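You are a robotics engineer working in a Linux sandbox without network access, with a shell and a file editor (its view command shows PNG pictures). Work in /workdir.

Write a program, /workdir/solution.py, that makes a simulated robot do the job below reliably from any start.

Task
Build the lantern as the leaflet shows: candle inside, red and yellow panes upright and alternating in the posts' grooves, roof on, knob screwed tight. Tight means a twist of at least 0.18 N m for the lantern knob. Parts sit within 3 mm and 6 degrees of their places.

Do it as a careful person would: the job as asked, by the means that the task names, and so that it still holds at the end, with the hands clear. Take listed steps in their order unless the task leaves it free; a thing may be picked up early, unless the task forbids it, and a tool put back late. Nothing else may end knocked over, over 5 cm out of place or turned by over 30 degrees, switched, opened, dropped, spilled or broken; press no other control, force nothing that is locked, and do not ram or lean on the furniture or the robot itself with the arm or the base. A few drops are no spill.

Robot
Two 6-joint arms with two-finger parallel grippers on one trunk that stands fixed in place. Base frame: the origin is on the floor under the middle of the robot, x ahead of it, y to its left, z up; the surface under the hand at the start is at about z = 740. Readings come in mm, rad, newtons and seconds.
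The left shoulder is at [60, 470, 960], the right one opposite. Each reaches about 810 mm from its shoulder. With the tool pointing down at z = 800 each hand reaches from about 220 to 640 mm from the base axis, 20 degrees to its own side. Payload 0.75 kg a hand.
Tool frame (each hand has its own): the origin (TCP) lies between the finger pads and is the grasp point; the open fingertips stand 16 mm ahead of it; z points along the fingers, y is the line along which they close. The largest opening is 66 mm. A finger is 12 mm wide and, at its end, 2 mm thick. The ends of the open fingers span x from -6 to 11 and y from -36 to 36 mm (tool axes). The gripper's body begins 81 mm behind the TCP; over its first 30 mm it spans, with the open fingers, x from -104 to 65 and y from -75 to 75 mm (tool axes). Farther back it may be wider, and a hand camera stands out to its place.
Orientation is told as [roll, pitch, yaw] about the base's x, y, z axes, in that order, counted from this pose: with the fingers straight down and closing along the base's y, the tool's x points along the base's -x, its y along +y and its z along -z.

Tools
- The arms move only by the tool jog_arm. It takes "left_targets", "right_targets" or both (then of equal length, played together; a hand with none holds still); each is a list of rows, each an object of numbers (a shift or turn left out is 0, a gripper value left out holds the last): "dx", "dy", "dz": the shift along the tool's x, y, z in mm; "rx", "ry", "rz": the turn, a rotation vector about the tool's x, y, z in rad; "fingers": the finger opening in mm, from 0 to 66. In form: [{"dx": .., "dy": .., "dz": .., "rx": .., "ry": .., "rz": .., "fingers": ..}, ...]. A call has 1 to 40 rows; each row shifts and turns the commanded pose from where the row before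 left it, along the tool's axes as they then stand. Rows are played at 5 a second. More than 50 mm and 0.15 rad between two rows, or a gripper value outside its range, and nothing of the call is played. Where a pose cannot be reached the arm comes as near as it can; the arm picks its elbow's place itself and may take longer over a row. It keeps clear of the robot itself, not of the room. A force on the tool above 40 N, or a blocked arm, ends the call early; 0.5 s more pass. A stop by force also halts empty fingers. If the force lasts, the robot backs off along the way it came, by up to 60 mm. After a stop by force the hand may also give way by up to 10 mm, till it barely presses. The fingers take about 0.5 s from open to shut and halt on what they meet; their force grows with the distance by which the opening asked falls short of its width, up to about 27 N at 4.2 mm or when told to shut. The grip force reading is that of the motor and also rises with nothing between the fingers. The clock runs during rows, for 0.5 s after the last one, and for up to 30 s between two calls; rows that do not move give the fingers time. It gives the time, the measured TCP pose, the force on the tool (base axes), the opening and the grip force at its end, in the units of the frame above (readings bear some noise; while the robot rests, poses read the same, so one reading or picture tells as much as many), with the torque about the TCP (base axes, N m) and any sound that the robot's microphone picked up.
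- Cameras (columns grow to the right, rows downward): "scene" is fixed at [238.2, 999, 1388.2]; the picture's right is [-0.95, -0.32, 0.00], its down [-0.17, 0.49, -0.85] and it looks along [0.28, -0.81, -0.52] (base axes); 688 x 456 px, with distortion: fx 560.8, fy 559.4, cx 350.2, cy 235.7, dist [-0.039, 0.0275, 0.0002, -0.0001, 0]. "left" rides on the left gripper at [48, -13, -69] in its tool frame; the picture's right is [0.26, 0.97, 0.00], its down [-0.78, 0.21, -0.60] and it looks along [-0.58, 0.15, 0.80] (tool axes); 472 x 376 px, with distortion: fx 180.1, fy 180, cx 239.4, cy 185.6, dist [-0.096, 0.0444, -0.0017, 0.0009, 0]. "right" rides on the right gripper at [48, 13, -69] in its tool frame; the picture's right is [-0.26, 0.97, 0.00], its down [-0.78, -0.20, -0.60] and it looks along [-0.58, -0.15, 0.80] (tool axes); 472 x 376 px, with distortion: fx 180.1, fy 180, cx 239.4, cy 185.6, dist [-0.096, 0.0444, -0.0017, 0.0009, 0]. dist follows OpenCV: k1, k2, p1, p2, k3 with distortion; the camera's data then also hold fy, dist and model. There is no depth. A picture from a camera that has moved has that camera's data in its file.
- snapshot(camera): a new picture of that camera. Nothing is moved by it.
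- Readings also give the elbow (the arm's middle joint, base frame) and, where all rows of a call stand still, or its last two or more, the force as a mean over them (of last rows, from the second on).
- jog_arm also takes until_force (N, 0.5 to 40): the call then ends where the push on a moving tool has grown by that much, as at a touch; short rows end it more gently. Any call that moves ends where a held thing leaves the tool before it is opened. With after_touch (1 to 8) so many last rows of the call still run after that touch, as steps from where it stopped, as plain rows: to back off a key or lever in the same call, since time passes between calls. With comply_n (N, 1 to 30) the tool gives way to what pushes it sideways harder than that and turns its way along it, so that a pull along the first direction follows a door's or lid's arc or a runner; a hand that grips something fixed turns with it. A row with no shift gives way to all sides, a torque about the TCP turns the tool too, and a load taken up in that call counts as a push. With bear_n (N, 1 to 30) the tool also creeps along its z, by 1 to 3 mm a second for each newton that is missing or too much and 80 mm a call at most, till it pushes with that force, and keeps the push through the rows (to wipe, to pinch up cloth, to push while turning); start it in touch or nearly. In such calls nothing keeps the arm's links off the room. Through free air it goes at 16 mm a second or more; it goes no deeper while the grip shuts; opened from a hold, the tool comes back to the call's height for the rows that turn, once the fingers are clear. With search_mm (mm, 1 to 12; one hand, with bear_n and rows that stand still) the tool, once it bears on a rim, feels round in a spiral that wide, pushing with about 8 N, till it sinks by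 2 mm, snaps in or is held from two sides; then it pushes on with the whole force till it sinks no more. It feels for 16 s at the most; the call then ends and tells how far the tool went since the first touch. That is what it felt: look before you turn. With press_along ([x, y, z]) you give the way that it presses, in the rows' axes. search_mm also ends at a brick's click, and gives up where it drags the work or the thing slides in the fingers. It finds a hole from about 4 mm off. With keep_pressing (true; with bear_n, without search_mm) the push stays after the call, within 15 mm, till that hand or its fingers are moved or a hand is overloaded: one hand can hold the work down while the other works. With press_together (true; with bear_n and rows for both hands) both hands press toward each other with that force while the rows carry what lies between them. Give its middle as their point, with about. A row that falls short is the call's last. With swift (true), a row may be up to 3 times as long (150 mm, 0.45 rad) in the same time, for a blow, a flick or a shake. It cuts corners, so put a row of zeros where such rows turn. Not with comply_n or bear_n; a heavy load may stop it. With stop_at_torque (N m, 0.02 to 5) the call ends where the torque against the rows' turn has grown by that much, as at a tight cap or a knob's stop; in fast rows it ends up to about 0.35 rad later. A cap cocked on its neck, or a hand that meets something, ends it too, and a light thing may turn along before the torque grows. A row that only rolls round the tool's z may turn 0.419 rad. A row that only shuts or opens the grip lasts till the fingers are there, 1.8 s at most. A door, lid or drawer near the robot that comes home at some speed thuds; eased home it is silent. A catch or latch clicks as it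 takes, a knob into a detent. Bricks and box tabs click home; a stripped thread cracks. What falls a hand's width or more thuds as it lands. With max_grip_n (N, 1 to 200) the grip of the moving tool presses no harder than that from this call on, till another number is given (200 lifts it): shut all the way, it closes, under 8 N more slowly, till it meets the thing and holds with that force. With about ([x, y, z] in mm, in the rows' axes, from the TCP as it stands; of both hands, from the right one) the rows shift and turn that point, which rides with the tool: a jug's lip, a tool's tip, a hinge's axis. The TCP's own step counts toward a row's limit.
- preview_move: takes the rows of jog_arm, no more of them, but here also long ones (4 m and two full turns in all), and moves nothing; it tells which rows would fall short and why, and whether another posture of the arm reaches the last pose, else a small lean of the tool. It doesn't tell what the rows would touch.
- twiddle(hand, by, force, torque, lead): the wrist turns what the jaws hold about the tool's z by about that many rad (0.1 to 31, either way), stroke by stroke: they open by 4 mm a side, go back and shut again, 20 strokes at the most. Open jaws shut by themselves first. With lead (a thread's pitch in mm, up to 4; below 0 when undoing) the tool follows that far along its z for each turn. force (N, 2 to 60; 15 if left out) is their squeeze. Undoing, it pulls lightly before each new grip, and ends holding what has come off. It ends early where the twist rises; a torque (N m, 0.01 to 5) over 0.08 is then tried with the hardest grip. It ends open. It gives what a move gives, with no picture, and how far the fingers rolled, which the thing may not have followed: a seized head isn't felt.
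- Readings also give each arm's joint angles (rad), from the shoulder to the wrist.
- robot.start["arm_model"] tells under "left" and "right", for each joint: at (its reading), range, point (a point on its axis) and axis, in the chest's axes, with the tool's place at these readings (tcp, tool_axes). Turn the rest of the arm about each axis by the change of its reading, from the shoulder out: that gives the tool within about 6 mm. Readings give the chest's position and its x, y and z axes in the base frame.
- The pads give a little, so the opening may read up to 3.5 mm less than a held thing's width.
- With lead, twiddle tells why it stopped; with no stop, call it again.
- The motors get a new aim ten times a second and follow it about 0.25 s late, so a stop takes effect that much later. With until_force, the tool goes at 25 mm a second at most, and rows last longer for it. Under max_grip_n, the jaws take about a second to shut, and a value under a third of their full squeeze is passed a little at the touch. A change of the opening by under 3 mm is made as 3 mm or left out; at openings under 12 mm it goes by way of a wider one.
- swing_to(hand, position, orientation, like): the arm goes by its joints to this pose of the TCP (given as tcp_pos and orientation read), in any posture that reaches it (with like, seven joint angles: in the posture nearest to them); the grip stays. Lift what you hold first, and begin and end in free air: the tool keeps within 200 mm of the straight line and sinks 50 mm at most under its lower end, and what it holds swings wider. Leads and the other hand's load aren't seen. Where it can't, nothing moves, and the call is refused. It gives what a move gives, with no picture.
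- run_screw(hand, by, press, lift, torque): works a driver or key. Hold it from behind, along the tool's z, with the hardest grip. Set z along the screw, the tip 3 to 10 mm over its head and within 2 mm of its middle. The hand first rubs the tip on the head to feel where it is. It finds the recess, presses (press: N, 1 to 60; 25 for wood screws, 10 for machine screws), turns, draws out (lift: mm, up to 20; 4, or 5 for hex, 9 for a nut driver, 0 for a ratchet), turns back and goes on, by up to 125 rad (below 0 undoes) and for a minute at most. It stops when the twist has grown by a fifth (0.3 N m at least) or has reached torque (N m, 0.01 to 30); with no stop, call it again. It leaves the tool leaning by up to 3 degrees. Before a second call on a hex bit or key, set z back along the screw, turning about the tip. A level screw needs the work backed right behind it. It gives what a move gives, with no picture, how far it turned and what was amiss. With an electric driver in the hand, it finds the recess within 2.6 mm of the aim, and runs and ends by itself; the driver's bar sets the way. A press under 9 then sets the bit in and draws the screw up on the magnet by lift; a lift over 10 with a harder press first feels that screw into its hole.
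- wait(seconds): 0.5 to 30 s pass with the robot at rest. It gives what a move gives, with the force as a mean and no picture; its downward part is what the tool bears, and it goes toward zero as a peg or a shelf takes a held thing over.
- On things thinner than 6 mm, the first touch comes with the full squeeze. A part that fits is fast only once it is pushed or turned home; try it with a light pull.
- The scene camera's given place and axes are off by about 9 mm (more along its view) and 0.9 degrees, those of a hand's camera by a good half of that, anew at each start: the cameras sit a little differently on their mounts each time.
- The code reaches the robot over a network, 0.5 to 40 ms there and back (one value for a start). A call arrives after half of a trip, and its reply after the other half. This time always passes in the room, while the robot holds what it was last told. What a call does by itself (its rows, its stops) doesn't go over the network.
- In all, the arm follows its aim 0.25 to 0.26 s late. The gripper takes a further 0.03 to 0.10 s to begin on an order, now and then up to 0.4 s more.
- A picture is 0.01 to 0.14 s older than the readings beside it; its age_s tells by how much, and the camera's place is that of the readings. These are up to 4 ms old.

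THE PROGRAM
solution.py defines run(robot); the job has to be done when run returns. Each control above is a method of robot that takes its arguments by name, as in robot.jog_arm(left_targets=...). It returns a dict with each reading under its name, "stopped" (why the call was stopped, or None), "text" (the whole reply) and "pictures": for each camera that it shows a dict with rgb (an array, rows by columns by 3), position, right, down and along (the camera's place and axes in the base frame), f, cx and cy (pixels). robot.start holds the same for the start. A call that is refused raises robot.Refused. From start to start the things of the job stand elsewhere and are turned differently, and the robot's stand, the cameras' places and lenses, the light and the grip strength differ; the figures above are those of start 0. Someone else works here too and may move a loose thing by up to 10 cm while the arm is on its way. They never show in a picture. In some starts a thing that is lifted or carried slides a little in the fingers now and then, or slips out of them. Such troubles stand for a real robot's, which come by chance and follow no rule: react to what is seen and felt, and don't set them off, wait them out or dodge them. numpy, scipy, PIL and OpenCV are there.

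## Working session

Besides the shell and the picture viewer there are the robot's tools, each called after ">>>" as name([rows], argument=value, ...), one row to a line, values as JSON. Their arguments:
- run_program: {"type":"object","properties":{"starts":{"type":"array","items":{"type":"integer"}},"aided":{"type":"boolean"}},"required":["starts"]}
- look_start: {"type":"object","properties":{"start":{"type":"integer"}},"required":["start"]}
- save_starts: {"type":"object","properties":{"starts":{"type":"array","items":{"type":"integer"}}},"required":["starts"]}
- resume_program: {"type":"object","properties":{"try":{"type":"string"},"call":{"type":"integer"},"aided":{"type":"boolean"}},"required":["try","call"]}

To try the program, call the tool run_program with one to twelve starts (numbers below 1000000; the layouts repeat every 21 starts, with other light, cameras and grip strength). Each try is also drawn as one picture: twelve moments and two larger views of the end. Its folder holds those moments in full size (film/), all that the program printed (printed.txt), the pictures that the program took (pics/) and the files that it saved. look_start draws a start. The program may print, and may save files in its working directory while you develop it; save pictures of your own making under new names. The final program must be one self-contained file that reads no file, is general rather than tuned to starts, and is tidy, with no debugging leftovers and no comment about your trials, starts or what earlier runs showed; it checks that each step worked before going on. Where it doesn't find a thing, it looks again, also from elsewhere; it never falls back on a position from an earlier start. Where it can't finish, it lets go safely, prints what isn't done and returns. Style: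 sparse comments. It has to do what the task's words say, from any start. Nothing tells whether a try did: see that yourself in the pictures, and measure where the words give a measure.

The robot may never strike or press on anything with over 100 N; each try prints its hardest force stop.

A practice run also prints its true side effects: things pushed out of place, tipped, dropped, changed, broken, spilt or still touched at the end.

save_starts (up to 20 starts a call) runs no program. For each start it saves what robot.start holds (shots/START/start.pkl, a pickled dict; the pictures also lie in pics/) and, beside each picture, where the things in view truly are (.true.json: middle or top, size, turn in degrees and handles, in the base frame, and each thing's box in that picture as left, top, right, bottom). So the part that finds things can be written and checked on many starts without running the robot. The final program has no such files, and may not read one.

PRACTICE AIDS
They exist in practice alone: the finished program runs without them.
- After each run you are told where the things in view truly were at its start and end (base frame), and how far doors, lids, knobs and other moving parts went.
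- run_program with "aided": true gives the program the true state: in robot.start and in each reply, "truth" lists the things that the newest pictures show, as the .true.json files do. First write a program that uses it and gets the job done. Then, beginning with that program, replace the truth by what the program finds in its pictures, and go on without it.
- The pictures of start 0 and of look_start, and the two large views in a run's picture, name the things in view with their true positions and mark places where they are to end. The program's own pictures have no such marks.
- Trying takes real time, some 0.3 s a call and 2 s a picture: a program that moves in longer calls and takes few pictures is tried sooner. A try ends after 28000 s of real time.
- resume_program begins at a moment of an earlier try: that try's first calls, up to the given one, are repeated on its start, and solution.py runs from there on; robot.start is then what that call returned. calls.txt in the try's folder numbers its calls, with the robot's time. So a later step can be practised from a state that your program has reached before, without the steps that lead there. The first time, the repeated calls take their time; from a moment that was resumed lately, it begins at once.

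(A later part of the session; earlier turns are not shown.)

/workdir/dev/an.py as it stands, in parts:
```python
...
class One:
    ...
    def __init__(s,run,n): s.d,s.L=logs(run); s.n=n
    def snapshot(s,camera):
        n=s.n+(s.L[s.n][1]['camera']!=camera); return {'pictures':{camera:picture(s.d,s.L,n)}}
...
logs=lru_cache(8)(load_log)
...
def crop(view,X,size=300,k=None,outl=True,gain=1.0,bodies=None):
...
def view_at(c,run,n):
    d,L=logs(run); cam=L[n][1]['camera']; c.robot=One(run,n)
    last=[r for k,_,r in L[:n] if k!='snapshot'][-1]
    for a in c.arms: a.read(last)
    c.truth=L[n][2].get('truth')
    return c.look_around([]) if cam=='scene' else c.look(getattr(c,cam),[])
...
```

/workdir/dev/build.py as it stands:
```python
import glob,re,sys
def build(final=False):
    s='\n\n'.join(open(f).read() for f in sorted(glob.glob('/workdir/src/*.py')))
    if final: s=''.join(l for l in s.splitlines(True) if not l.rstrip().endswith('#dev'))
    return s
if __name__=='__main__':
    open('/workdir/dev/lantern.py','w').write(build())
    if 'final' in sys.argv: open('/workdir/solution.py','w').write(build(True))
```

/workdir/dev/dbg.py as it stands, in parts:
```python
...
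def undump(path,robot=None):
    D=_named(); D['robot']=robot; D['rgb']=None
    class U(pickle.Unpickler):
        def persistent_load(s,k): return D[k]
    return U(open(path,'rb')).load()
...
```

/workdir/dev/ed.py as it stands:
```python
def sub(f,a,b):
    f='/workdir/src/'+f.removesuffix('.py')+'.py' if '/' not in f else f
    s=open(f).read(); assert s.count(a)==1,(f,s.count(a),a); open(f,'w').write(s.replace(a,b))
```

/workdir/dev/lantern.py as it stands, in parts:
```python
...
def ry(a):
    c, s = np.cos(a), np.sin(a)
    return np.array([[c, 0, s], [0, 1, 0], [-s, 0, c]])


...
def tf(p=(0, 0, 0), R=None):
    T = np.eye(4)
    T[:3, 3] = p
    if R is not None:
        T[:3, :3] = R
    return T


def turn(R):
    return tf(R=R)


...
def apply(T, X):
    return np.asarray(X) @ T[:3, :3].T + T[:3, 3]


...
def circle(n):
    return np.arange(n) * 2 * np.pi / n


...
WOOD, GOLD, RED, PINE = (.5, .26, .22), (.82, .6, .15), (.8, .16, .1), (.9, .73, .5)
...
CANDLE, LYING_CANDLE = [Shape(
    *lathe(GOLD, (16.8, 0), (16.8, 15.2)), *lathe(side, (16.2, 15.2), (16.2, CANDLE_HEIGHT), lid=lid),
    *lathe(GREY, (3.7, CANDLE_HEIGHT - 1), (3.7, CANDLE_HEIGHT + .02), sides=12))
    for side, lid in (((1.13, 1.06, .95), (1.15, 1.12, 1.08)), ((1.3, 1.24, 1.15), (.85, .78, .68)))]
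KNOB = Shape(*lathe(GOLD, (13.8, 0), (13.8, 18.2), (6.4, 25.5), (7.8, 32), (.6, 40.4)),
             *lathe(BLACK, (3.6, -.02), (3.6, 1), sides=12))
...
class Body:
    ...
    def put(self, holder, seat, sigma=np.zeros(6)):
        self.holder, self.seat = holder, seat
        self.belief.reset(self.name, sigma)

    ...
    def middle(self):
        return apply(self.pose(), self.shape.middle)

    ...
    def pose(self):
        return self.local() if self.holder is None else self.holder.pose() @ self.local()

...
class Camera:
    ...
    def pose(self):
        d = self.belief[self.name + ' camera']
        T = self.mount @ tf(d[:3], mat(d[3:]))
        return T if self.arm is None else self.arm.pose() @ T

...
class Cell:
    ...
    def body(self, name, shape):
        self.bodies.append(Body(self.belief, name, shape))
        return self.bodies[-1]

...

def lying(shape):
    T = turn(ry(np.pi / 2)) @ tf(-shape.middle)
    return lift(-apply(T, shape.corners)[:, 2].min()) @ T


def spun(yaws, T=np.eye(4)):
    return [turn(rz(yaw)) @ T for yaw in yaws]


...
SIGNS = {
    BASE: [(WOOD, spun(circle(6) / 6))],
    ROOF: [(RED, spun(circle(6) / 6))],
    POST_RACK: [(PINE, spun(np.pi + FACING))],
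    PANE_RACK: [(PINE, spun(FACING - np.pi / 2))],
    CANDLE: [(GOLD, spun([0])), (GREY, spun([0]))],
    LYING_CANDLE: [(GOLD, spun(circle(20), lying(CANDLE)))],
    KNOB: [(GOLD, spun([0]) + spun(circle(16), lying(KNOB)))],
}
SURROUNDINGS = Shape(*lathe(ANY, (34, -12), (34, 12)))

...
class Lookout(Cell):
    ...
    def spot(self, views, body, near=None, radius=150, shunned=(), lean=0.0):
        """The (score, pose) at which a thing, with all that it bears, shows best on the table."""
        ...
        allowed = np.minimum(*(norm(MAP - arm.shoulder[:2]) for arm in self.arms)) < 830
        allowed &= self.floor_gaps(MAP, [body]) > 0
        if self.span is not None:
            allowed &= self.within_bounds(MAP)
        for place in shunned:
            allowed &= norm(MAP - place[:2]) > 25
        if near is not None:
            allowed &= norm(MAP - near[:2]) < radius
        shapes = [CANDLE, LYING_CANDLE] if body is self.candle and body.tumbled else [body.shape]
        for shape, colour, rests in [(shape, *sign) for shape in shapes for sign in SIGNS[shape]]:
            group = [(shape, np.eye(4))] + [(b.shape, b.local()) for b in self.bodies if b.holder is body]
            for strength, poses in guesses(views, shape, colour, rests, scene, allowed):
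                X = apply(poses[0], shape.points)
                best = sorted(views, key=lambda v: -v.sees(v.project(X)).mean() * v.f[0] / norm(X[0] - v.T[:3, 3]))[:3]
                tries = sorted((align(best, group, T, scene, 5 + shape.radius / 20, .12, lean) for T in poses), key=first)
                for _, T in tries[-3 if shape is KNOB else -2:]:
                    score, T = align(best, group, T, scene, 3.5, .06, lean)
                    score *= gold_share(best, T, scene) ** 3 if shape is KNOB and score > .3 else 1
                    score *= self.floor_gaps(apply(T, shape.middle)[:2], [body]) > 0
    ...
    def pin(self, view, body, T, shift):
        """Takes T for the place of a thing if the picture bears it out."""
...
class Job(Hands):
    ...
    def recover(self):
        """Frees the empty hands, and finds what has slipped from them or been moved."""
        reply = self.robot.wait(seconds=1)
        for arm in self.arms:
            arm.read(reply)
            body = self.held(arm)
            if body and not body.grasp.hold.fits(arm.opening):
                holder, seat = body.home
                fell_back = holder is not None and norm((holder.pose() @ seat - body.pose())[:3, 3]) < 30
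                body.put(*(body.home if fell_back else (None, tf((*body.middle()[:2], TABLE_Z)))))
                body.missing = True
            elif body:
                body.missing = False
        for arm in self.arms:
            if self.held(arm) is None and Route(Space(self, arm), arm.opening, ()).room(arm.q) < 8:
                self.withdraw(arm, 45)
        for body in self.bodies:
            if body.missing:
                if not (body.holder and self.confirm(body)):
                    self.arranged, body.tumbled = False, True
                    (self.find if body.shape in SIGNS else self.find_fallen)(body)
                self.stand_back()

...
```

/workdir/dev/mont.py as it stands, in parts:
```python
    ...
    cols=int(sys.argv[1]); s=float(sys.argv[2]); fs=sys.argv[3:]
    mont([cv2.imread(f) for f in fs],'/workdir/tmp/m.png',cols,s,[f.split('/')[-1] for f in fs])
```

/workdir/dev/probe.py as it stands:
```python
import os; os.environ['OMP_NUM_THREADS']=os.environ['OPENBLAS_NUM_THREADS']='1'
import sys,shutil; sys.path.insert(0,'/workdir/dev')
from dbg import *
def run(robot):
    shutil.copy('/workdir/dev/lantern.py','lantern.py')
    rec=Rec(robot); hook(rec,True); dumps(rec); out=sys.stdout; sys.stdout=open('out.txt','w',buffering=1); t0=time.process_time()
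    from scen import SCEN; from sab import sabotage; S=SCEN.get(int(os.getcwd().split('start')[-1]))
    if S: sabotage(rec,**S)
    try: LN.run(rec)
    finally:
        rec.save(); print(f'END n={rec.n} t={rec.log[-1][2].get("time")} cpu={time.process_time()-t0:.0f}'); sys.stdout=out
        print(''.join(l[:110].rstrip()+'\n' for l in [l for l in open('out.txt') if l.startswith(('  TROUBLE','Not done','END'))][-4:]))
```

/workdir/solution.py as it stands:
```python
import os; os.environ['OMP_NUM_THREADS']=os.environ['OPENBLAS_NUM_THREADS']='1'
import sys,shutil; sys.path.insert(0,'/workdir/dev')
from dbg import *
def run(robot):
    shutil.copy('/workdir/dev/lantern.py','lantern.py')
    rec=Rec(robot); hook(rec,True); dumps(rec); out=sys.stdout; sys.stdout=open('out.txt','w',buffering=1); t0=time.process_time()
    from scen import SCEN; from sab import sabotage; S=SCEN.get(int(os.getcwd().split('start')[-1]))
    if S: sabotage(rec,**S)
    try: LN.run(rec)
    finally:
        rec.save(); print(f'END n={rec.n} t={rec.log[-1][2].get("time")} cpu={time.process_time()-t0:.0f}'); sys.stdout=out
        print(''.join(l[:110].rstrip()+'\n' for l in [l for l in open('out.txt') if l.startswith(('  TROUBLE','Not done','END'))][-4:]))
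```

```bash
cd /workdir && grep -n "knob" runs/031_start11/out.txt | cut -c1-170 | sed -n 1,200p | grep -v watch | head -50; cat dev/dbg.py | head -80
```

```text
2:    spot knob 0.90@[ 691. -238.] 0.89@[ 691. -239.] 0.78@[ 703. -230.]
3:    spot knob 0.81@[ 689. -238.] 0.81@[ 689. -237.] 0.75@[ 703. -230.]
330:STEP mount_knob call 610
331:fetch knob 7.8 r130>l0 [435. 128. 934.]
334:  TROUBLE 619 the knob is not where it was @mount_knob/mount/fit/fetch/fetch/go/moved
335:    spot knob 0.85@[ 708. -233.] 0.73@[ 695. -239.] 0.73@[ 696. -241.]
336:    spot knob 0.57@[ 697. -239.] 0.56@[ 705. -247.] 0.54@[ 701. -241.]
337:    spot knob 0.59@[ 711. -227.] 0.58@[ 708. -227.] 0.54@[ 715. -237.]
338:    spot knob 0.67@[ 715. -230.] 0.61@[ 715. -231.] 0.60@[ 704. -235.]
341:    spot knob 0.85@[ 707. -233.] 0.73@[ 694. -240.] 0.73@[ 695. -243.]
342:    spot knob 0.58@[ 696. -239.] 0.56@[ 698. -241.] 0.54@[ 703. -247.]
343:    spot knob 0.58@[ 712. -224.] 0.57@[ 708. -225.] 0.52@[ 714. -238.]
344:    spot knob 0.52@[ 714. -231.] 0.51@[ 698. -239.] 0.49@[ 698. -240.]
346:STEP mount_knob call 643
347:fetch knob 8.1 r-60 [ 413. -170.  754.]
348:    sight ['knob'] 1.0 [0.74]
349:    sight ['knob'] 5 [0.72]
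350:    sight ['knob'] 1.0 [0.5]
351:    sight ['knob'] 5 [0.5]
352:  TROUBLE 647 the knob is not where it was @mount_knob/mount/shift/fetch/fetch/take/take/sight/sight
353:    spot knob 0.86@[ 707. -234.] 0.73@[ 694. -240.] 0.72@[ 696. -242.]
354:    spot knob 0.57@[ 696. -240.] 0.55@[ 698. -241.] 0.55@[ 703. -245.]
355:    spot knob 0.59@[ 708. -226.] 0.59@[ 711. -226.] 0.52@[ 715. -235.]
356:    spot knob 0.64@[ 700. -245.] 0.61@[ 699. -247.] 0.61@[ 706. -229.]
359:    spot knob 0.85@[ 707. -233.] 0.73@[ 695. -242.] 0.66@[ 693. -239.]
360:    spot knob 0.58@[ 703. -246.] 0.58@[ 701. -245.] 0.57@[ 701. -246.]
362:STEP mount_knob call 665
363:fetch knob 12.9 r-120>l0 [434. 128. 934.]
364:    sight ['knob'] 1.0 [0.23]
365:    sight ['knob'] 5 [0.24]
366:  TROUBLE 667 the knob is not where it was @mount_knob/mount/fit/fetch/fetch/take/take/sight/sight
367:    spot knob 0.73@[ 695. -242.] 0.73@[ 694. -241.] 0.70@[ 695. -242.]
368:    spot knob 0.60@[ 694. -230.] 0.60@[ 695. -229.] 0.53@[ 713. -238.]
370:STEP mount_knob call 674
371:fetch knob 14.9 r120>l0 [435. 128. 934.]
372:    sight ['knob'] 1.0 [0.46]
373:    sight ['knob'] 5 [0.38]
374:  TROUBLE 676 the knob is not where it was @mount_knob/mount/fit/fetch/fetch/take/take/sight/sight
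375:    spot knob 0.73@[ 695. -242.] 0.72@[ 693. -240.] 0.71@[ 705. -233.]
376:    spot knob 0.63@[ 691. -229.] 0.63@[ 691. -230.] 0.58@[ 707. -239.]
378:STEP mount_knob call 683
379:fetch knob 17.1 r-120>l0 [435. 128. 934.]
380:    sight ['knob'] 1.0 [0.21]
381:    sight ['knob'] 5 [0.18]
382:  TROUBLE 686 the knob is not where it was @mount_knob/mount/fit/fetch/fetch/take/take/sight/sight
383:    spot knob 0.86@[ 708. -233.] 0.73@[ 694. -240.] 0.72@[ 696. -241.]
384:    spot knob 0.60@[ 696. -242.] 0.58@[ 701. -246.] 0.58@[ 704. -246.]
386:STEP mount_knob call 693
387:fetch knob 13.5 r-128>l0 [435. 128. 934.]
388:    sight ['knob'] 1.0 [0.37]
import pickle, time, os
import lantern as LN
from lantern import *
np.set_printoptions(precision=2,suppress=True,linewidth=200)
def draw(view,s=2,tint=True):
    im=cv2.resize(view.rgb[...,::-1],None,fx=s,fy=s,interpolation=cv2.INTER_CUBIC)
    if tint:
        m=cv2.resize((~view.free).astype('uint8'),None,fx=s,fy=s); im[cv2.morphologyEx(m,cv2.MORPH_GRADIENT,np.ones((2,2)))>0]=(255,120,0)
    for b,E in getattr(view,'outlines',{}).items():
        uv=getattr(E,'final',E.uv); miss=np.abs(((uv-E.found)*E.normal).sum(1))
        for u,w,m in zip(uv,E.weight,miss):
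            x,y=np.round((u+.5)*s-.5).astype(int); im[max(y,0):y+(2 if s>2 else 1),max(x,0):x+(2 if s>2 else 1)]=(0,255,0) if w>0 and m<1 else (255,0,255)
    return im
class Rec:
    """records all calls"""
    def __init__(s,robot): s.robot=robot; s.log=[('start',{},robot.start)]; s.start=robot.start; s.Refused=robot.Refused; s.truth=robot.start.get('truth'); s.n=0
    def __getattr__(s,n):
        def f(**k):
            r=getattr(s.robot,n)(**k); s.n+=1; s.log.append((n,k,{**r,'pictures':{c:{x:y for x,y in p.items() if x!='rgb'} for c,p in (r.get('pictures') or {}).items()}}))
            if r.get('truth'): s.truth=r['truth']
            if r.get('stopped'): print('   STOP',s.n,n,r['stopped'][:150])
            elif 'out of reach' in r.get('text',''): print('   REACH',s.n,r['text'].splitlines()[-1][:150])
            return r
        return f
    def save(s): pickle.dump(s.log,open('log.pkl','wb'))
    def true(s,name): return [(t['centre'],t['yaw'],t['tilt']) for t in s.truth if name in t['name']]
def hook(rec,quiet=False):
    os.makedirs('ov',exist_ok=True); ab=LN.absorb
    def absorb(belief,view,camera,bodies,backdrop):
        bodies=list(bodies); ab(belief,view,camera,bodies,backdrop)
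        for b,E in view.outlines.items(): E.final=view.project(apply(b.pose(),E.X))
        if not bodies or 'finger' in bodies[0].name: return
        cv2.imwrite(f'ov/{rec.n:04d}_{camera.name}.jpg',draw(view,3),[1,88])
        if not quiet: print(f'  [{rec.n} {camera.name}]',' '.join(f"{b.name.replace(' ','')}:{b.fit:.2f}/{b.points}" for b in bodies if b.points))
    LN.absorb=absorb
def from_truth(c,T,s=10):
    def one(n): return [t for t in T if n in t['name']]
    sg=[s,s,0,0,0,s/100]
    for b,n in ((c.base,'base'),(c.roof,'roof'),(c.candle,'candle')):
        t=one(n)[0]; b.put(None,flat(*t['centre'][:2],np.radians(t['yaw'])),sg if n!='candle' else [s,s,0,0,0,0])
    t=one('knob')[0]; c.knob.put(None,flat(*t['centre'][:2],np.radians(t['yaw']),754)@turn(ry(np.pi/2))@lift(-20),[0,s,s,.2,0,0])
    ts=one('post'); c.post_rack.put(None,flat(*np.mean([t['centre'][:2] for t in ts],0),np.radians(ts[0]['yaw'])),sg)
    for k,p in enumerate(c.posts): p.put(c.post_rack,tf((25*(1-2*(k//3)),55*(k%3-1),22.)),[.2,.2,0,.005,.005,.02])
    ts=one('pane'); c.pane_rack.put(None,flat(*np.mean([t['centre'][:2] for t in ts],0),np.radians(ts[0]['yaw']))@tf((0,2.8,0)),sg)
    for k,p in enumerate(c.panes): p.put(c.pane_rack,tf((93*(k%3-1),32*(2*(k//3)-1),8.),rx(.052)),[.4,.3,0,.01,.002,.005])
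    for k,p in enumerate(c.panes): p.shape=PANES[RED if k%2 else YELLOW]
    X=np.vstack([apply(b.pose(),b.shape.corners) for b in c.bodies])[:,:2]; c.span=np.array([X.min(0),X.max(0)])
def _named():
    D={n:getattr(LN,n) for n in ('BASE','ROOF','CANDLE','KNOB','POST_RACK','PANE_RACK','POST')}
    D.update({f'pane{k}':v for k,v in enumerate(PANES.values())}); D.update({f'tip{k}':v for k,v in FINGERTIPS.items()})
    for n in dir(LN):
        if n.endswith('_HANDLING'): D.update({f'{n}{k}':h for k,h in enumerate(getattr(LN,n).holds)})
    return D
def dump(c,path,extra=None):
    ids={id(v):k for k,v in _named().items()}; ids[id(c.robot)]='robot'
    class P(pickle.Pickler):
        def persistent_id(s,o): return 'rgb' if isinstance(o,np.ndarray) and o.ndim==3 and o.shape[0]>300 else ids.get(id(o))
    with open(path,'wb') as f: P(f).dump((c,extra))
def undump(path,robot=None):
    D=_named(); D['robot']=robot; D['rgb']=None
    class U(pickle.Unpickler):
        def persistent_load(s,k): return D[k]
    return U(open(path,'rb')).load()
def dumps(rec,d='ck'):
    os.makedirs(d,exist_ok=True); sg=Job.sight; ns=Job.next_step; rc=Job.recover
    def sight(c,arm,*b,**k): dump(c,f'{d}/s{rec.n+1}.pkl',(arm,b,k)); return sg(c,arm,*b,**k)
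    def next_step(c): dump(c,f'{d}/c{rec.n}.pkl'); f=ns(c); print(f'STEP {f.__name__} call {rec.n}'); return f
    def recover(c): dump(c,f'{d}/r{rec.n}.pkl'); return rc(c)
    Job.sight=sight; Job.next_step=next_step; Job.recover=recover
def st(a,tag='',goal=None):
    r=a.reply; T=a.pose(); n=a.name
    e='' if goal is None else (inv(goal)@T)[:3,3].round(1)
    if tag=='shut': print(f"   {tag} n={a.robot.n} t={r['time']:.0f} err={e} w={a.opening}")
def tb(c,e):
    import traceback
    print('  TROUBLE',getattr(c.robot,'n',''),e,'@'+'/'.join(f.name for f in traceback.extract_tb(e.__traceback__)[1:]))
def sp(c,body,seat,tag):
    tip=(0,0,-TENON*(body in c.posts))
    D=inv(c.base.pose()@seat)@body.pose(); a=body.holder; r=a.reply
    x=f" inhand={(c.belief[body.name]*[1,1,1,57,57,57]).round(1)} fit={body.fit:.2f}/{body.points}"
```

```bash
cd /workdir/dev && cat > e.py <<'EOF'
from ed import sub
sub('f_find','''def lying(shape):
    T = turn(ry(np.pi / 2)) @ tf(-shape.middle)''','''def lying(shape, droop=0.0):
    T = turn(ry(np.pi / 2 + droop)) @ tf(-shape.middle)''')
sub('f_find','''    LYING_CANDLE: [(GOLD, spun(circle(20), lying(CANDLE)))],
''','')
sub('f_find','''SURROUNDINGS =''','''AFTER_A_FALL = {
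    CANDLE: [(LYING_CANDLE, GOLD, spun(circle(20), lying(CANDLE)))],
    KNOB: [(KNOB, GOLD, spun(circle(16), lying(KNOB, .41)))],
}
SURROUNDINGS =''')
sub('f_find','''        shapes = [CANDLE, LYING_CANDLE] if body is self.candle and body.tumbled else [body.shape]
        for shape, colour, rests in [(shape, *sign) for shape in shapes for sign in SIGNS[shape]]:
''','''        usual = CANDLE if body is self.candle else body.shape
        for shape, colour, rests in [(usual, *sign) for sign in SIGNS[usual]] + AFTER_A_FALL.get(usual, []) * body.tumbled:
''')
sub('i_job','(self.find if body.shape in SIGNS else self.find_fallen)(body)','(self.find_fallen if body in self.posts + self.panes else self.find)(body)')
EOF
python3 e.py && cd .. && python3 dev/build.py && cd dev && cat > x.py <<'EOF'
from an import *
run='031_start11'; d,L=logs(run)
c=undump(f'{d}/ck/r619.pkl',One(run,0)); k=c.knob; k.put(None,tf((690,-238,740))); k.tumbled=True
ns=[n for n in range(620,668) if L[n][0]=='snapshot' and L[n][1]['camera']!='scene']
print([ (t['centre'],t['yaw'],t['tilt']) for t in L[ns[0]][2]['truth'] if 'knob' in t['name']])
ims=[]
for n in ns[:8]:
    v=view_at(c,run,n); s,T=c.spot([v],k,np.array([700,-235,750]),60); ok=c.pin(v,k,T,3)
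    print(n,round(s,2),ok,round(k.fit,2),k.points,k.middle().round(),k.pose()[:3,2].round(2)); ims.append(crop(v,apply(k.pose(),KNOB.corners),200))
cv2.imwrite('/workdir/tmp/m.png',np.vstack([np.hstack(ims[:4]),np.hstack(ims[4:8])]))
EOF
python3 x.py
```

```text
Traceback (most recent call last):
  File "/workdir/dev/x.py", line 3, in <module>
    c=undump(f'{d}/ck/r619.pkl',One(run,0)); k=c.knob; k.put(None,tf((690,-238,740))); k.tumbled=True
                                               ^^^^^^
AttributeError: 'tuple' object has no attribute 'knob'
```

View /workdir/tmp/m.png

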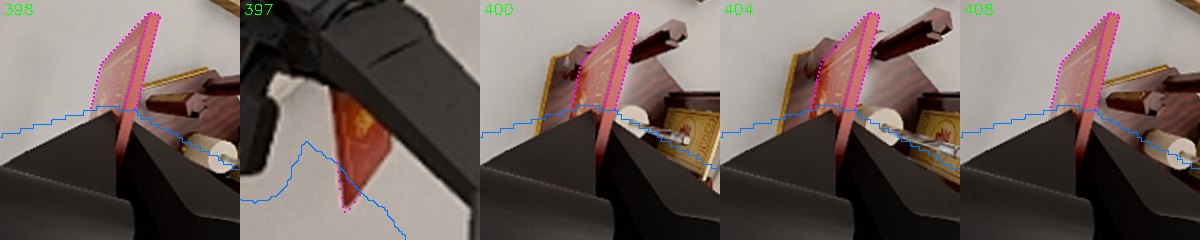

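```bash
cd /workdir/dev && sed -i "s/One(run,0)); k=c.knob/One(run,0))[0]; k=c.knob/" x.py && python3 x.py
```

```text
[([713.0, -222.0, 752.0], 25.0, 109)]
    spot knob 0.86@[ 697. -239.] 0.86@[ 698. -239.] 0.85@[ 708. -234.]
623 0.86 True 1.0 50 [ 715. -231.  752.] [ 0.81  0.42 -0.4 ]
    spot knob 0.77@[ 696. -241.] 0.77@[ 696. -241.] 0.76@[ 696. -241.]
625 0.77 True 0.83 71 [ 713. -230.  752.] [ 0.77  0.5  -0.4 ]
    spot knob 0.86@[ 697. -238.] 0.83@[ 697. -238.] 0.75@[ 697. -243.]
627 0.86 True 0.98 49 [ 714. -230.  752.] [ 0.82  0.4  -0.4 ]
    spot knob 0.87@[ 696. -240.] 0.87@[ 695. -239.] 0.87@[ 696. -240.]
629 0.87 True 1.0 66 [ 712. -231.  752.] [ 0.81  0.43 -0.4 ]
    spot knob 0.87@[ 697. -239.] 0.87@[ 697. -240.] 0.86@[ 708. -235.]
635 0.87 True 0.98 48 [ 714. -231.  752.] [ 0.8   0.44 -0.4 ]
    spot knob 0.76@[ 696. -241.] 0.75@[ 696. -241.] 0.74@[ 696. -241.]
637 0.76 True 0.83 71 [ 713. -230.  752.] [ 0.79  0.47 -0.4 ]
    spot knob 0.84@[ 697. -239.] 0.82@[ 697. -238.] 0.81@[ 698. -239.]
639 0.84 True 0.96 53 [ 714. -230.  752.] [ 0.82  0.4  -0.4 ]
    spot knob 0.78@[ 695. -240.] 0.78@[ 694. -240.] 0.70@[ 694. -239.]
641 0.78 True 1.0 47 [ 713. -232.  752.] [ 0.83  0.38 -0.4 ]
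```

View /workdir/tmp/m.png

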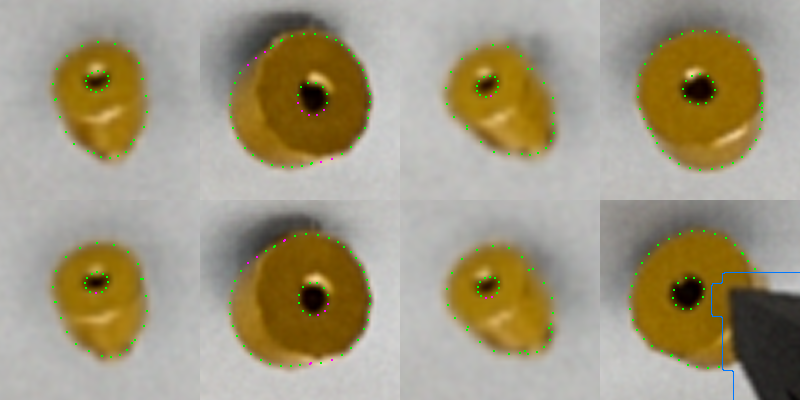

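```bash
cd /workdir && sed -i 's/lying(KNOB, .41)/lying(KNOB, .34)/' src/f_find.py && python3 dev/build.py && cd dev && python3 mock.py 5 10 && cat scen.py && cmp probe.py ../solution.py
```

```text
5 ok cpu60 move791s | site [434. 513.] cost 4.4 now 5.9 [] base:0.4/l-30 site [434. 513.] cost -5.9 now 0.1 [] candle:2.7/l-54 knob:6.7/r-128>l0
10 ok cpu80 move715s | site [471. 284.] cost 0.8 now 3.8 [] base:0.4/l-30 site [471. 284.] cost -5.8 now 0.2 [] candle:7.4/r-42>l60 pane:7.1/r-60>l22 knob:15.3/l-60>r180>l0
SCEN={}
```

>>> run_program(starts=[26,29,31,35,37,39])

```text
start 26: the program ran to its end; ended at 1256 s after 589 calls; force stops 0; side effects: none; picture: runs/032_start26/film.png
truly, at the start (base frame, mm): lantern base middle [446.0, 83.0, 840.0], turned -160.0 degrees; battery candle middle [681.0, 83.0, 775.0], turned -178.0 degrees; lantern post middle [401.0, 359.0, 811.0], turned -178.0 degrees; lantern post middle [403.0, 304.0, 811.0], turned -178.0 degrees; lantern post middle [404.0, 249.0, 811.0], turned -178.0 degrees; lantern post middle [451.0, 360.0, 811.0], turned -178.0 degrees; lantern post middle [453.0, 305.0, 811.0], turned -178.0 degrees; lantern post middle [454.0, 250.0, 811.0], turned -178.0 degrees; yellow lantern pane middle [588.0, -196.0, 802.0], turned -102.0 degrees; red lantern pane middle [568.0, -286.0, 802.0], turned -102.0 degrees; yellow lantern pane middle [549.0, -377.0, 802.0], turned -102.0 degrees; red lantern pane middle [651.0, -209.0, 802.0], turned -102.0 degrees; yellow lantern pane middle [631.0, -300.0, 802.0], turned -102.0 degrees; red lantern pane middle [611.0, -391.0, 802.0], turned -102.0 degrees; lantern roof middle [639.0, 379.0, 768.0], turned 89.0 degrees; lantern knob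 middle [416.0, -78.0, 754.0], turned -40.0 degrees
truly, at the end (base frame, mm): lantern roof middle [429.0, 508.0, 900.0], turned 120.0 degrees; lantern knob middle [428.0, 508.0, 948.0], turned 77.0 degrees; post holder middle [427.0, 305.0, 752.0], turned -88.0 degrees
END n=589 t=1256.3 cpu=182

start 29: the program ran to its end; ended at 1356 s after 650 calls; force stops 3, the hardest at 40 N; side effects: none; picture: runs/032_start29/film.png
truly, at the start (base frame, mm): lantern base middle [614.0, 88.0, 840.0], turned 76.0 degrees; battery candle middle [466.0, 112.0, 775.0], turned 41.0 degrees; lantern post middle [392.0, 338.0, 811.0], turned -180.0 degrees; lantern post middle [392.0, 283.0, 811.0], turned -180.0 degrees; lantern post middle [392.0, 228.0, 811.0], turned -180.0 degrees; lantern post middle [442.0, 338.0, 811.0], turned -180.0 degrees; lantern post middle [442.0, 283.0, 811.0], turned -180.0 degrees; lantern post middle [442.0, 228.0, 811.0], turned -180.0 degrees; yellow lantern pane middle [469.0, -148.0, 802.0], turned -73.0 degrees; red lantern pane middle [497.0, -237.0, 802.0], turned -73.0 degrees; yellow lantern pane middle [525.0, -325.0, 802.0], turned -73.0 degrees; red lantern pane middle [530.0, -129.0, 802.0], turned -73.0 degrees; yellow lantern pane middle [558.0, -217.0, 802.0], turned -73.0 degrees; red lantern pane middle [586.0, -306.0, 802.0], turned -73.0 degrees; lantern roof middle [622.0, 402.0, 768.0], turned 5.0 degrees; lantern knob middle [417.0, -14.0, 754.0], turned -67.0 degrees
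truly, at the end (base frame, mm): lantern base middle [418.0, 501.0, 840.0], turned 166.0 degrees; lantern post middle [398.0, 570.0, 817.0], turned 104.0 degrees; lantern post middle [468.0, 553.0, 817.0], turned 46.0 degrees; lantern post middle [348.0, 518.0, 817.0], turned 166.0 degrees; lantern post middle [368.0, 449.0, 817.0], turned -132.0 degrees; yellow lantern pane middle [358.0, 483.0, 824.0], turned 106.0 degrees; yellow lantern pane middle [433.0, 561.0, 824.0], turned 167.0 degrees; red lantern pane middle [373.0, 544.0, 824.0], turned 46.0 degrees; lantern roof middle [418.0, 501.0, 900.0], turned 46.0 degrees; lantern knob middle [418.0, 501.0, 948.0], turned -147.0 degrees; post holder middle [417.0, 283.0, 752.0], turned -90.0 degrees
  TROUBLE 48 the left arm was stopped: stopped in row 6 (left hand): the force on the tool passed its limit at
  TROUBLE 52 the left arm was stopped: stopped in row 9 (left hand): the force on the tool passed its limit at
  TROUBLE 474 the knob is not where it was @mount_knob/mount/fit/fetch/take/sight/sight
END n=650 t=1355.5 cpu=204

start 31: the program ran to its end; ended at 1241 s after 642 calls; force stops 0; side effects: none; picture: runs/032_start31/film.png
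truly, at the start (base frame, mm): lantern base middle [557.0, 245.0, 840.0], turned -25.0 degrees; battery candle middle [630.0, -112.0, 775.0], turned -23.0 degrees; lantern post middle [341.0, 548.0, 811.0], turned 177.0 degrees; lantern post middle [339.0, 493.0, 811.0], turned 177.0 degrees; lantern post middle [336.0, 438.0, 811.0], turned 177.0 degrees; lantern post middle [391.0, 545.0, 811.0], turned 177.0 degrees; lantern post middle [389.0, 490.0, 811.0], turned 177.0 degrees; lantern post middle [386.0, 435.0, 811.0], turned 177.0 degrees; yellow lantern pane middle [393.0, -48.0, 802.0], turned -88.0 degrees; red lantern pane middle [397.0, -141.0, 802.0], turned -88.0 degrees; yellow lantern pane middle [400.0, -234.0, 802.0], turned -88.0 degrees; red lantern pane middle [457.0, -45.0, 802.0], turned -88.0 degrees; yellow lantern pane middle [460.0, -138.0, 802.0], turned -88.0 degrees; red lantern pane middle [464.0, -231.0, 802.0], turned -88.0 degrees; lantern roof middle [570.0, 497.0, 768.0], turned -173.0 degrees; lantern knob middle [482.0, 46.0, 754.0], turned -175.0 degrees
truly, at the end (base frame, mm): lantern base middle [509.0, 273.0, 840.0], turned 140.0 degrees; lantern post middle [564.0, 227.0, 817.0], turned -41.0 degrees; lantern post middle [496.0, 202.0, 817.0], turned -100.0 degrees; lantern post middle [453.0, 319.0, 817.0], turned 140.0 degrees; lantern post middle [441.0, 248.0, 817.0], turned -158.0 degrees; yellow lantern pane middle [447.0, 283.0, 824.0], turned 80.0 degrees; yellow lantern pane middle [530.0, 215.0, 824.0], turned 21.0 degrees; red lantern pane middle [469.0, 225.0, 824.0], turned 140.0 degrees; lantern roof middle [508.0, 273.0, 900.0], turned 140.0 degrees; lantern knob middle [509.0, 273.0, 948.0], turned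 -55.0 degrees; post holder middle [363.0, 492.0, 752.0], turned -93.0 degrees; red red date dish middle [421.0, -836.0, 762.0], turned 2.0 degrees
  TROUBLE 590 the knob is not where it was @tighten/grip_knob/sight/sight
END n=642 t=1240.6 cpu=184

start 35: the program ran to its end; ended at 1138 s after 561 calls; force stops 0; side effects: none; picture: runs/032_start35/film.png
truly, at the start (base frame, mm): lantern base middle [633.0, 238.0, 840.0], turned -119.0 degrees; battery candle middle [435.0, 282.0, 775.0], turned -15.0 degrees; lantern post middle [390.0, 462.0, 811.0], turned -177.0 degrees; lantern post middle [393.0, 407.0, 811.0], turned -177.0 degrees; lantern post middle [396.0, 352.0, 811.0], turned -177.0 degrees; lantern post middle [440.0, 465.0, 811.0], turned -177.0 degrees; lantern post middle [443.0, 410.0, 811.0], turned -177.0 degrees; lantern post middle [446.0, 355.0, 811.0], turned -177.0 degrees; yellow lantern pane middle [382.0, 28.0, 802.0], turned -93.0 degrees; red lantern pane middle [377.0, -65.0, 802.0], turned -93.0 degrees; yellow lantern pane middle [372.0, -158.0, 802.0], turned -93.0 degrees; red lantern pane middle [446.0, 25.0, 802.0], turned -93.0 degrees; yellow lantern pane middle [441.0, -68.0, 802.0], turned -93.0 degrees; red lantern pane middle [436.0, -161.0, 802.0], turned -93.0 degrees; lantern roof middle [640.0, 579.0, 768.0], turned 90.0 degrees; lantern knob middle [607.0, -119.0, 754.0], turned 20.0 degrees
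truly, at the end (base frame, mm): lantern base middle [418.0, 626.0, 840.0], turned -150.0 degrees; lantern post middle [419.0, 698.0, 817.0], turned 87.0 degrees; lantern post middle [356.0, 663.0, 817.0], turned 150.0 degrees; lantern post middle [356.0, 590.0, 817.0], turned -150.0 degrees; red lantern pane middle [387.0, 680.0, 824.0], turned -151.0 degrees; yellow lantern pane middle [356.0, 627.0, 824.0], turned -90.0 degrees; lantern roof middle [418.0, 627.0, 900.0], turned 89.0 degrees; lantern knob middle [418.0, 626.0, 948.0], turned -73.0 degrees; post holder middle [417.0, 408.0, 752.0], turned -87.0 degrees; red red date dish middle [471.0, -786.0, 762.0], turned 2.0 degrees
END n=561 t=1138.0 cpu=134

start 37: the program ran to its end; ended at 1292 s after 626 calls; force stops 0; side effects: none; picture: runs/032_start37/film.png
truly, at the start (base frame, mm): lantern base middle [604.0, 153.0, 840.0], turned 168.0 degrees; battery candle middle [402.0, 84.0, 775.0], turned -174.0 degrees; lantern post middle [427.0, 510.0, 811.0], turned 166.0 degrees; lantern post middle [414.0, 456.0, 811.0], turned 166.0 degrees; lantern post middle [401.0, 403.0, 811.0], turned 166.0 degrees; lantern post middle [475.0, 498.0, 811.0], turned 166.0 degrees; lantern post middle [462.0, 445.0, 811.0], turned 166.0 degrees; lantern post middle [449.0, 391.0, 811.0], turned 166.0 degrees; yellow lantern pane middle [543.0, -83.0, 802.0], turned -110.0 degrees; red lantern pane middle [511.0, -170.0, 802.0], turned -110.0 degrees; yellow lantern pane middle [478.0, -257.0, 802.0], turned -110.0 degrees; red lantern pane middle [603.0, -105.0, 802.0], turned -110.0 degrees; yellow lantern pane middle [571.0, -193.0, 802.0], turned -110.0 degrees; red lantern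 pane middle [538.0, -280.0, 802.0], turned -110.0 degrees; lantern roof middle [656.0, 406.0, 768.0], turned 179.0 degrees; lantern knob middle [404.0, -125.0, 754.0], turned -131.0 degrees
truly, at the end (base frame, mm): lantern base middle [494.0, 179.0, 840.0], turned 88.0 degrees; lantern post middle [558.0, 213.0, 817.0], turned 28.0 degrees; lantern post middle [434.0, 217.0, 817.0], turned 148.0 degrees; lantern post middle [497.0, 251.0, 817.0], turned 88.0 degrees; red lantern pane middle [527.0, 232.0, 824.0], turned -31.0 degrees; yellow lantern pane middle [465.0, 234.0, 824.0], turned -151.0 degrees; lantern roof middle [495.0, 179.0, 900.0], turned 148.0 degrees; lantern knob middle [494.0, 179.0, 948.0], turned -125.0 degrees; post holder middle [437.0, 451.0, 752.0], turned -104.0 degrees
  TROUBLE 66 the base is not where it was @mount_candle/mount/fit/insert/push_home/sight/sight
  TROUBLE 444 the roof is not where it was @mount_roof/fit/insert/push_home/go/moved
END n=626 t=1291.8 cpu=205

start 39: the program ran to its end; ended at 1267 s after 644 calls; force stops 0; side effects: none; picture: runs/032_start39/film.png
truly, at the start (base frame, mm): lantern base middle [411.0, 180.0, 840.0], turned 177.0 degrees; battery candle middle [640.0, -64.0, 775.0], turned 122.0 degrees; lantern post middle [301.0, 512.0, 811.0], turned 177.0 degrees; lantern post middle [298.0, 457.0, 811.0], turned 177.0 degrees; lantern post middle [296.0, 402.0, 811.0], turned 177.0 degrees; lantern post middle [351.0, 509.0, 811.0], turned 177.0 degrees; lantern post middle [348.0, 454.0, 811.0], turned 177.0 degrees; lantern post middle [345.0, 399.0, 811.0], turned 177.0 degrees; yellow lantern pane middle [427.0, -28.0, 802.0], turned -92.0 degrees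; red lantern pane middle [424.0, -121.0, 802.0], turned -92.0 degrees; yellow lantern pane middle [421.0, -214.0, 802.0], turned -92.0 degrees; red lantern pane middle [491.0, -30.0, 802.0], turned -92.0 degrees; yellow lantern pane middle [488.0, -123.0, 802.0], turned -92.0 degrees; red lantern pane middle [484.0, -216.0, 802.0], turned -92.0 degrees; lantern roof middle [588.0, 435.0, 768.0], turned 100.0 degrees; lantern knob middle [647.0, 264.0, 754.0], turned -25.0 degrees
truly, at the end (base frame, mm): lantern base middle [413.0, 180.0, 840.0], turned 177.0 degrees; lantern post middle [341.0, 184.0, 817.0], turned 177.0 degrees; lantern post middle [446.0, 116.0, 817.0], turned -64.0 degrees; lantern post middle [374.0, 120.0, 817.0], turned -123.0 degrees; yellow lantern pane middle [358.0, 152.0, 824.0], turned 118.0 degrees; red lantern pane middle [410.0, 118.0, 824.0], turned -4.0 degrees; lantern roof middle [414.0, 180.0, 900.0], turned 57.0 degrees; lantern knob middle [413.0, 180.0, 948.0], turned -72.0 degrees; post holder middle [323.0, 456.0, 752.0], turned -93.0 degrees; red red date dish middle [421.0, -836.0, 762.0], turned 2.0 degrees
END n=644 t=1267.1 cpu=253
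```

```bash
cd /workdir; for s in 26 29 31 35 37 39; do echo "== $s"; grep -h "STOP\|TROUBLE\|torques\|REACH\|confirm" runs/032_start$s/out.txt | cut -c1-230; grep -h "lean" runs/032_start$s/out.txt | tr -d '\n' | tr -s ' '; echo; done; python3 - <<'EOF'
from PIL import Image
print(Image.open('/workdir/runs/032_start26/film.png').size)
EOF
ls runs/032_start26 runs/032_start26/film
```

```text
== 26
   STOP 556 jog_arm stopped in row 4 (left hand): the torque grew by the amount asked; the commanded pose is now the measured one
   torques [0.34 0.38 0.42 0.46 0.49 0.46 0.37 0.32 0.32 0.31 0.25 0.3  0.36 0.46 0.48 0.52 0.41 0.38 0.38 0.35] 33.5
 lean [0.2 0.9] lean [] lean [0.1] lean [-0.2 -1. ] lean [-2.3] lean [0.7 0.3]
== 29
   STOP 44 jog_arm stopped in row 9 (left hand): the force on the tool passed its limit at 40 N (the readings are from after the stop); the commanded pose is now the mea
  TROUBLE 44 the left arm was stopped: stopped in row 9 (left hand): the force on the tool passed its limit at 40 N (the readings are from after the stop); the commanded pose is now the measured one @arrange/shift/set_down/go/move
   STOP 48 jog_arm stopped in row 6 (left hand): the force on the tool passed its limit at 40 N (the readings are from after the stop); the commanded pose is now the mea
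  TROUBLE 48 the left arm was stopped: stopped in row 6 (left hand): the force on the tool passed its limit at 40 N (the readings are from after the stop); the commanded pose is now the measured one @arrange/shift/set_down/go/move
   STOP 52 jog_arm stopped in row 9 (left hand): the force on the tool passed its limit at 40 N (the readings are from after the stop); the commanded pose is now the mea
  TROUBLE 52 the left arm was stopped: stopped in row 9 (left hand): the force on the tool passed its limit at 40 N (the readings are from after the stop); the commanded pose is now the measured one @arrange/shift/set_down/go/move
  TROUBLE 474 the knob is not where it was @mount_knob/mount/fit/fetch/take/sight/sight
   STOP 617 jog_arm stopped in row 4 (left hand): the torque grew by the amount asked; the commanded pose is now the measured one
   torques [0.4  0.45 0.47 0.46 0.42 0.38 0.36 0.34 0.3  0.37 0.35 0.46 0.52 0.51 0.52 0.48 0.49 0.29 0.35 0.37] 33.3
 lean [0.] lean [-1.7 0.6] lean [3.1 0.6] lean [-1. 1.1] lean [0.2 0. ] lean []
== 31
   STOP 585 jog_arm stopped in row 11 (left hand): the held thing left the tool; the commanded pose is now the measured one
  TROUBLE 590 the knob is not where it was @tighten/grip_knob/sight/sight
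    confirm knob 0.88/60 [ 1.4 -1.   2.4]
   STOP 609 jog_arm stopped in row 3 (left hand): the torque grew by the amount asked; the commanded pose is now the measured one
   torques [0.39 0.34 0.28 0.32 0.29 0.22 0.23 0.26 0.32 0.34 0.35 0.16 0.25 0.23 0.22 0.26 0.33 0.25 0.19 0.25] 22.6
 lean [-0.9 -0.2] lean [-0.3 -0.3] lean [-1.8 1.3] lean [ 0. -1.1] lean [0.1 0.7] lean [ 0.1 -0.8]
== 35
   STOP 531 jog_arm stopped in row 5 (left hand): the torque grew by the amount asked; the commanded pose is now the measured one
   torques [0.38 0.39 0.34 0.25 0.27 0.23 0.2  0.3  0.38 0.42 0.39 0.38 0.37 0.33 0.26 0.31 0.31 0.36 0.43 0.44] 23.2
 lean [-0.1 0.5] lean [ 0.5 -0.2] lean [-0.1] lean [0. 0.4] lean [ 0.2 -0.3] lean [-0.9]
== 37
  TROUBLE 66 the base is not where it was @mount_candle/mount/fit/insert/push_home/sight/sight
   STOP 444 jog_arm stopped in row 9 (left hand): the held thing left the tool; the commanded pose is now the measured one
  TROUBLE 444 the roof is not where it was @mount_roof/fit/insert/push_home/go/moved
   STOP 593 jog_arm stopped in row 3 (left hand): the torque grew by the amount asked; the commanded pose is now the measured one
   torques [0.25 0.17 0.22 0.29 0.33 0.38 0.37 0.4  0.43 0.38 0.32 0.29 0.26 0.23 0.21 0.27 0.31 0.31 0.38 0.45] 32.5
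 lean [-1.] lean [-2.1] lean [-1.1 0.4] lean [-0.4 1.2] lean [-0.9 0.7] lean [-0.4]
== 39
   STOP 611 jog_arm stopped in row 4 (left hand): the torque grew by the amount asked; the commanded pose is now the measured one
   torques [0.37 0.45 0.34 0.24 0.27 0.22 0.24 0.22 0.34 0.33 0.45 0.46 0.38 0.19 0.24 0.24 0.27 0.33 0.11 0.25] 33.4
 lean [-0.2 -0.3] lean [-1.6 2. ] lean [-0.3 -0.4] lean [ 0.2 -0.4] lean [-0.5 0.2] lean [-0.1 0. ]
(1280, 1000)
runs/032_start26:
calls.txt
ck
film
film.png
lantern.py
log.pkl
out.txt
ov
pics
printed.txt
solution.py

runs/032_start26/film:
00_0s.png
01_52s.png
02_153s.png
03_230s.png
04_311s.png
05_509s.png
06_597s.png
07_750s.png
08_855s.png
09_947s.png
10_1186s.png
11_1256s.png
```

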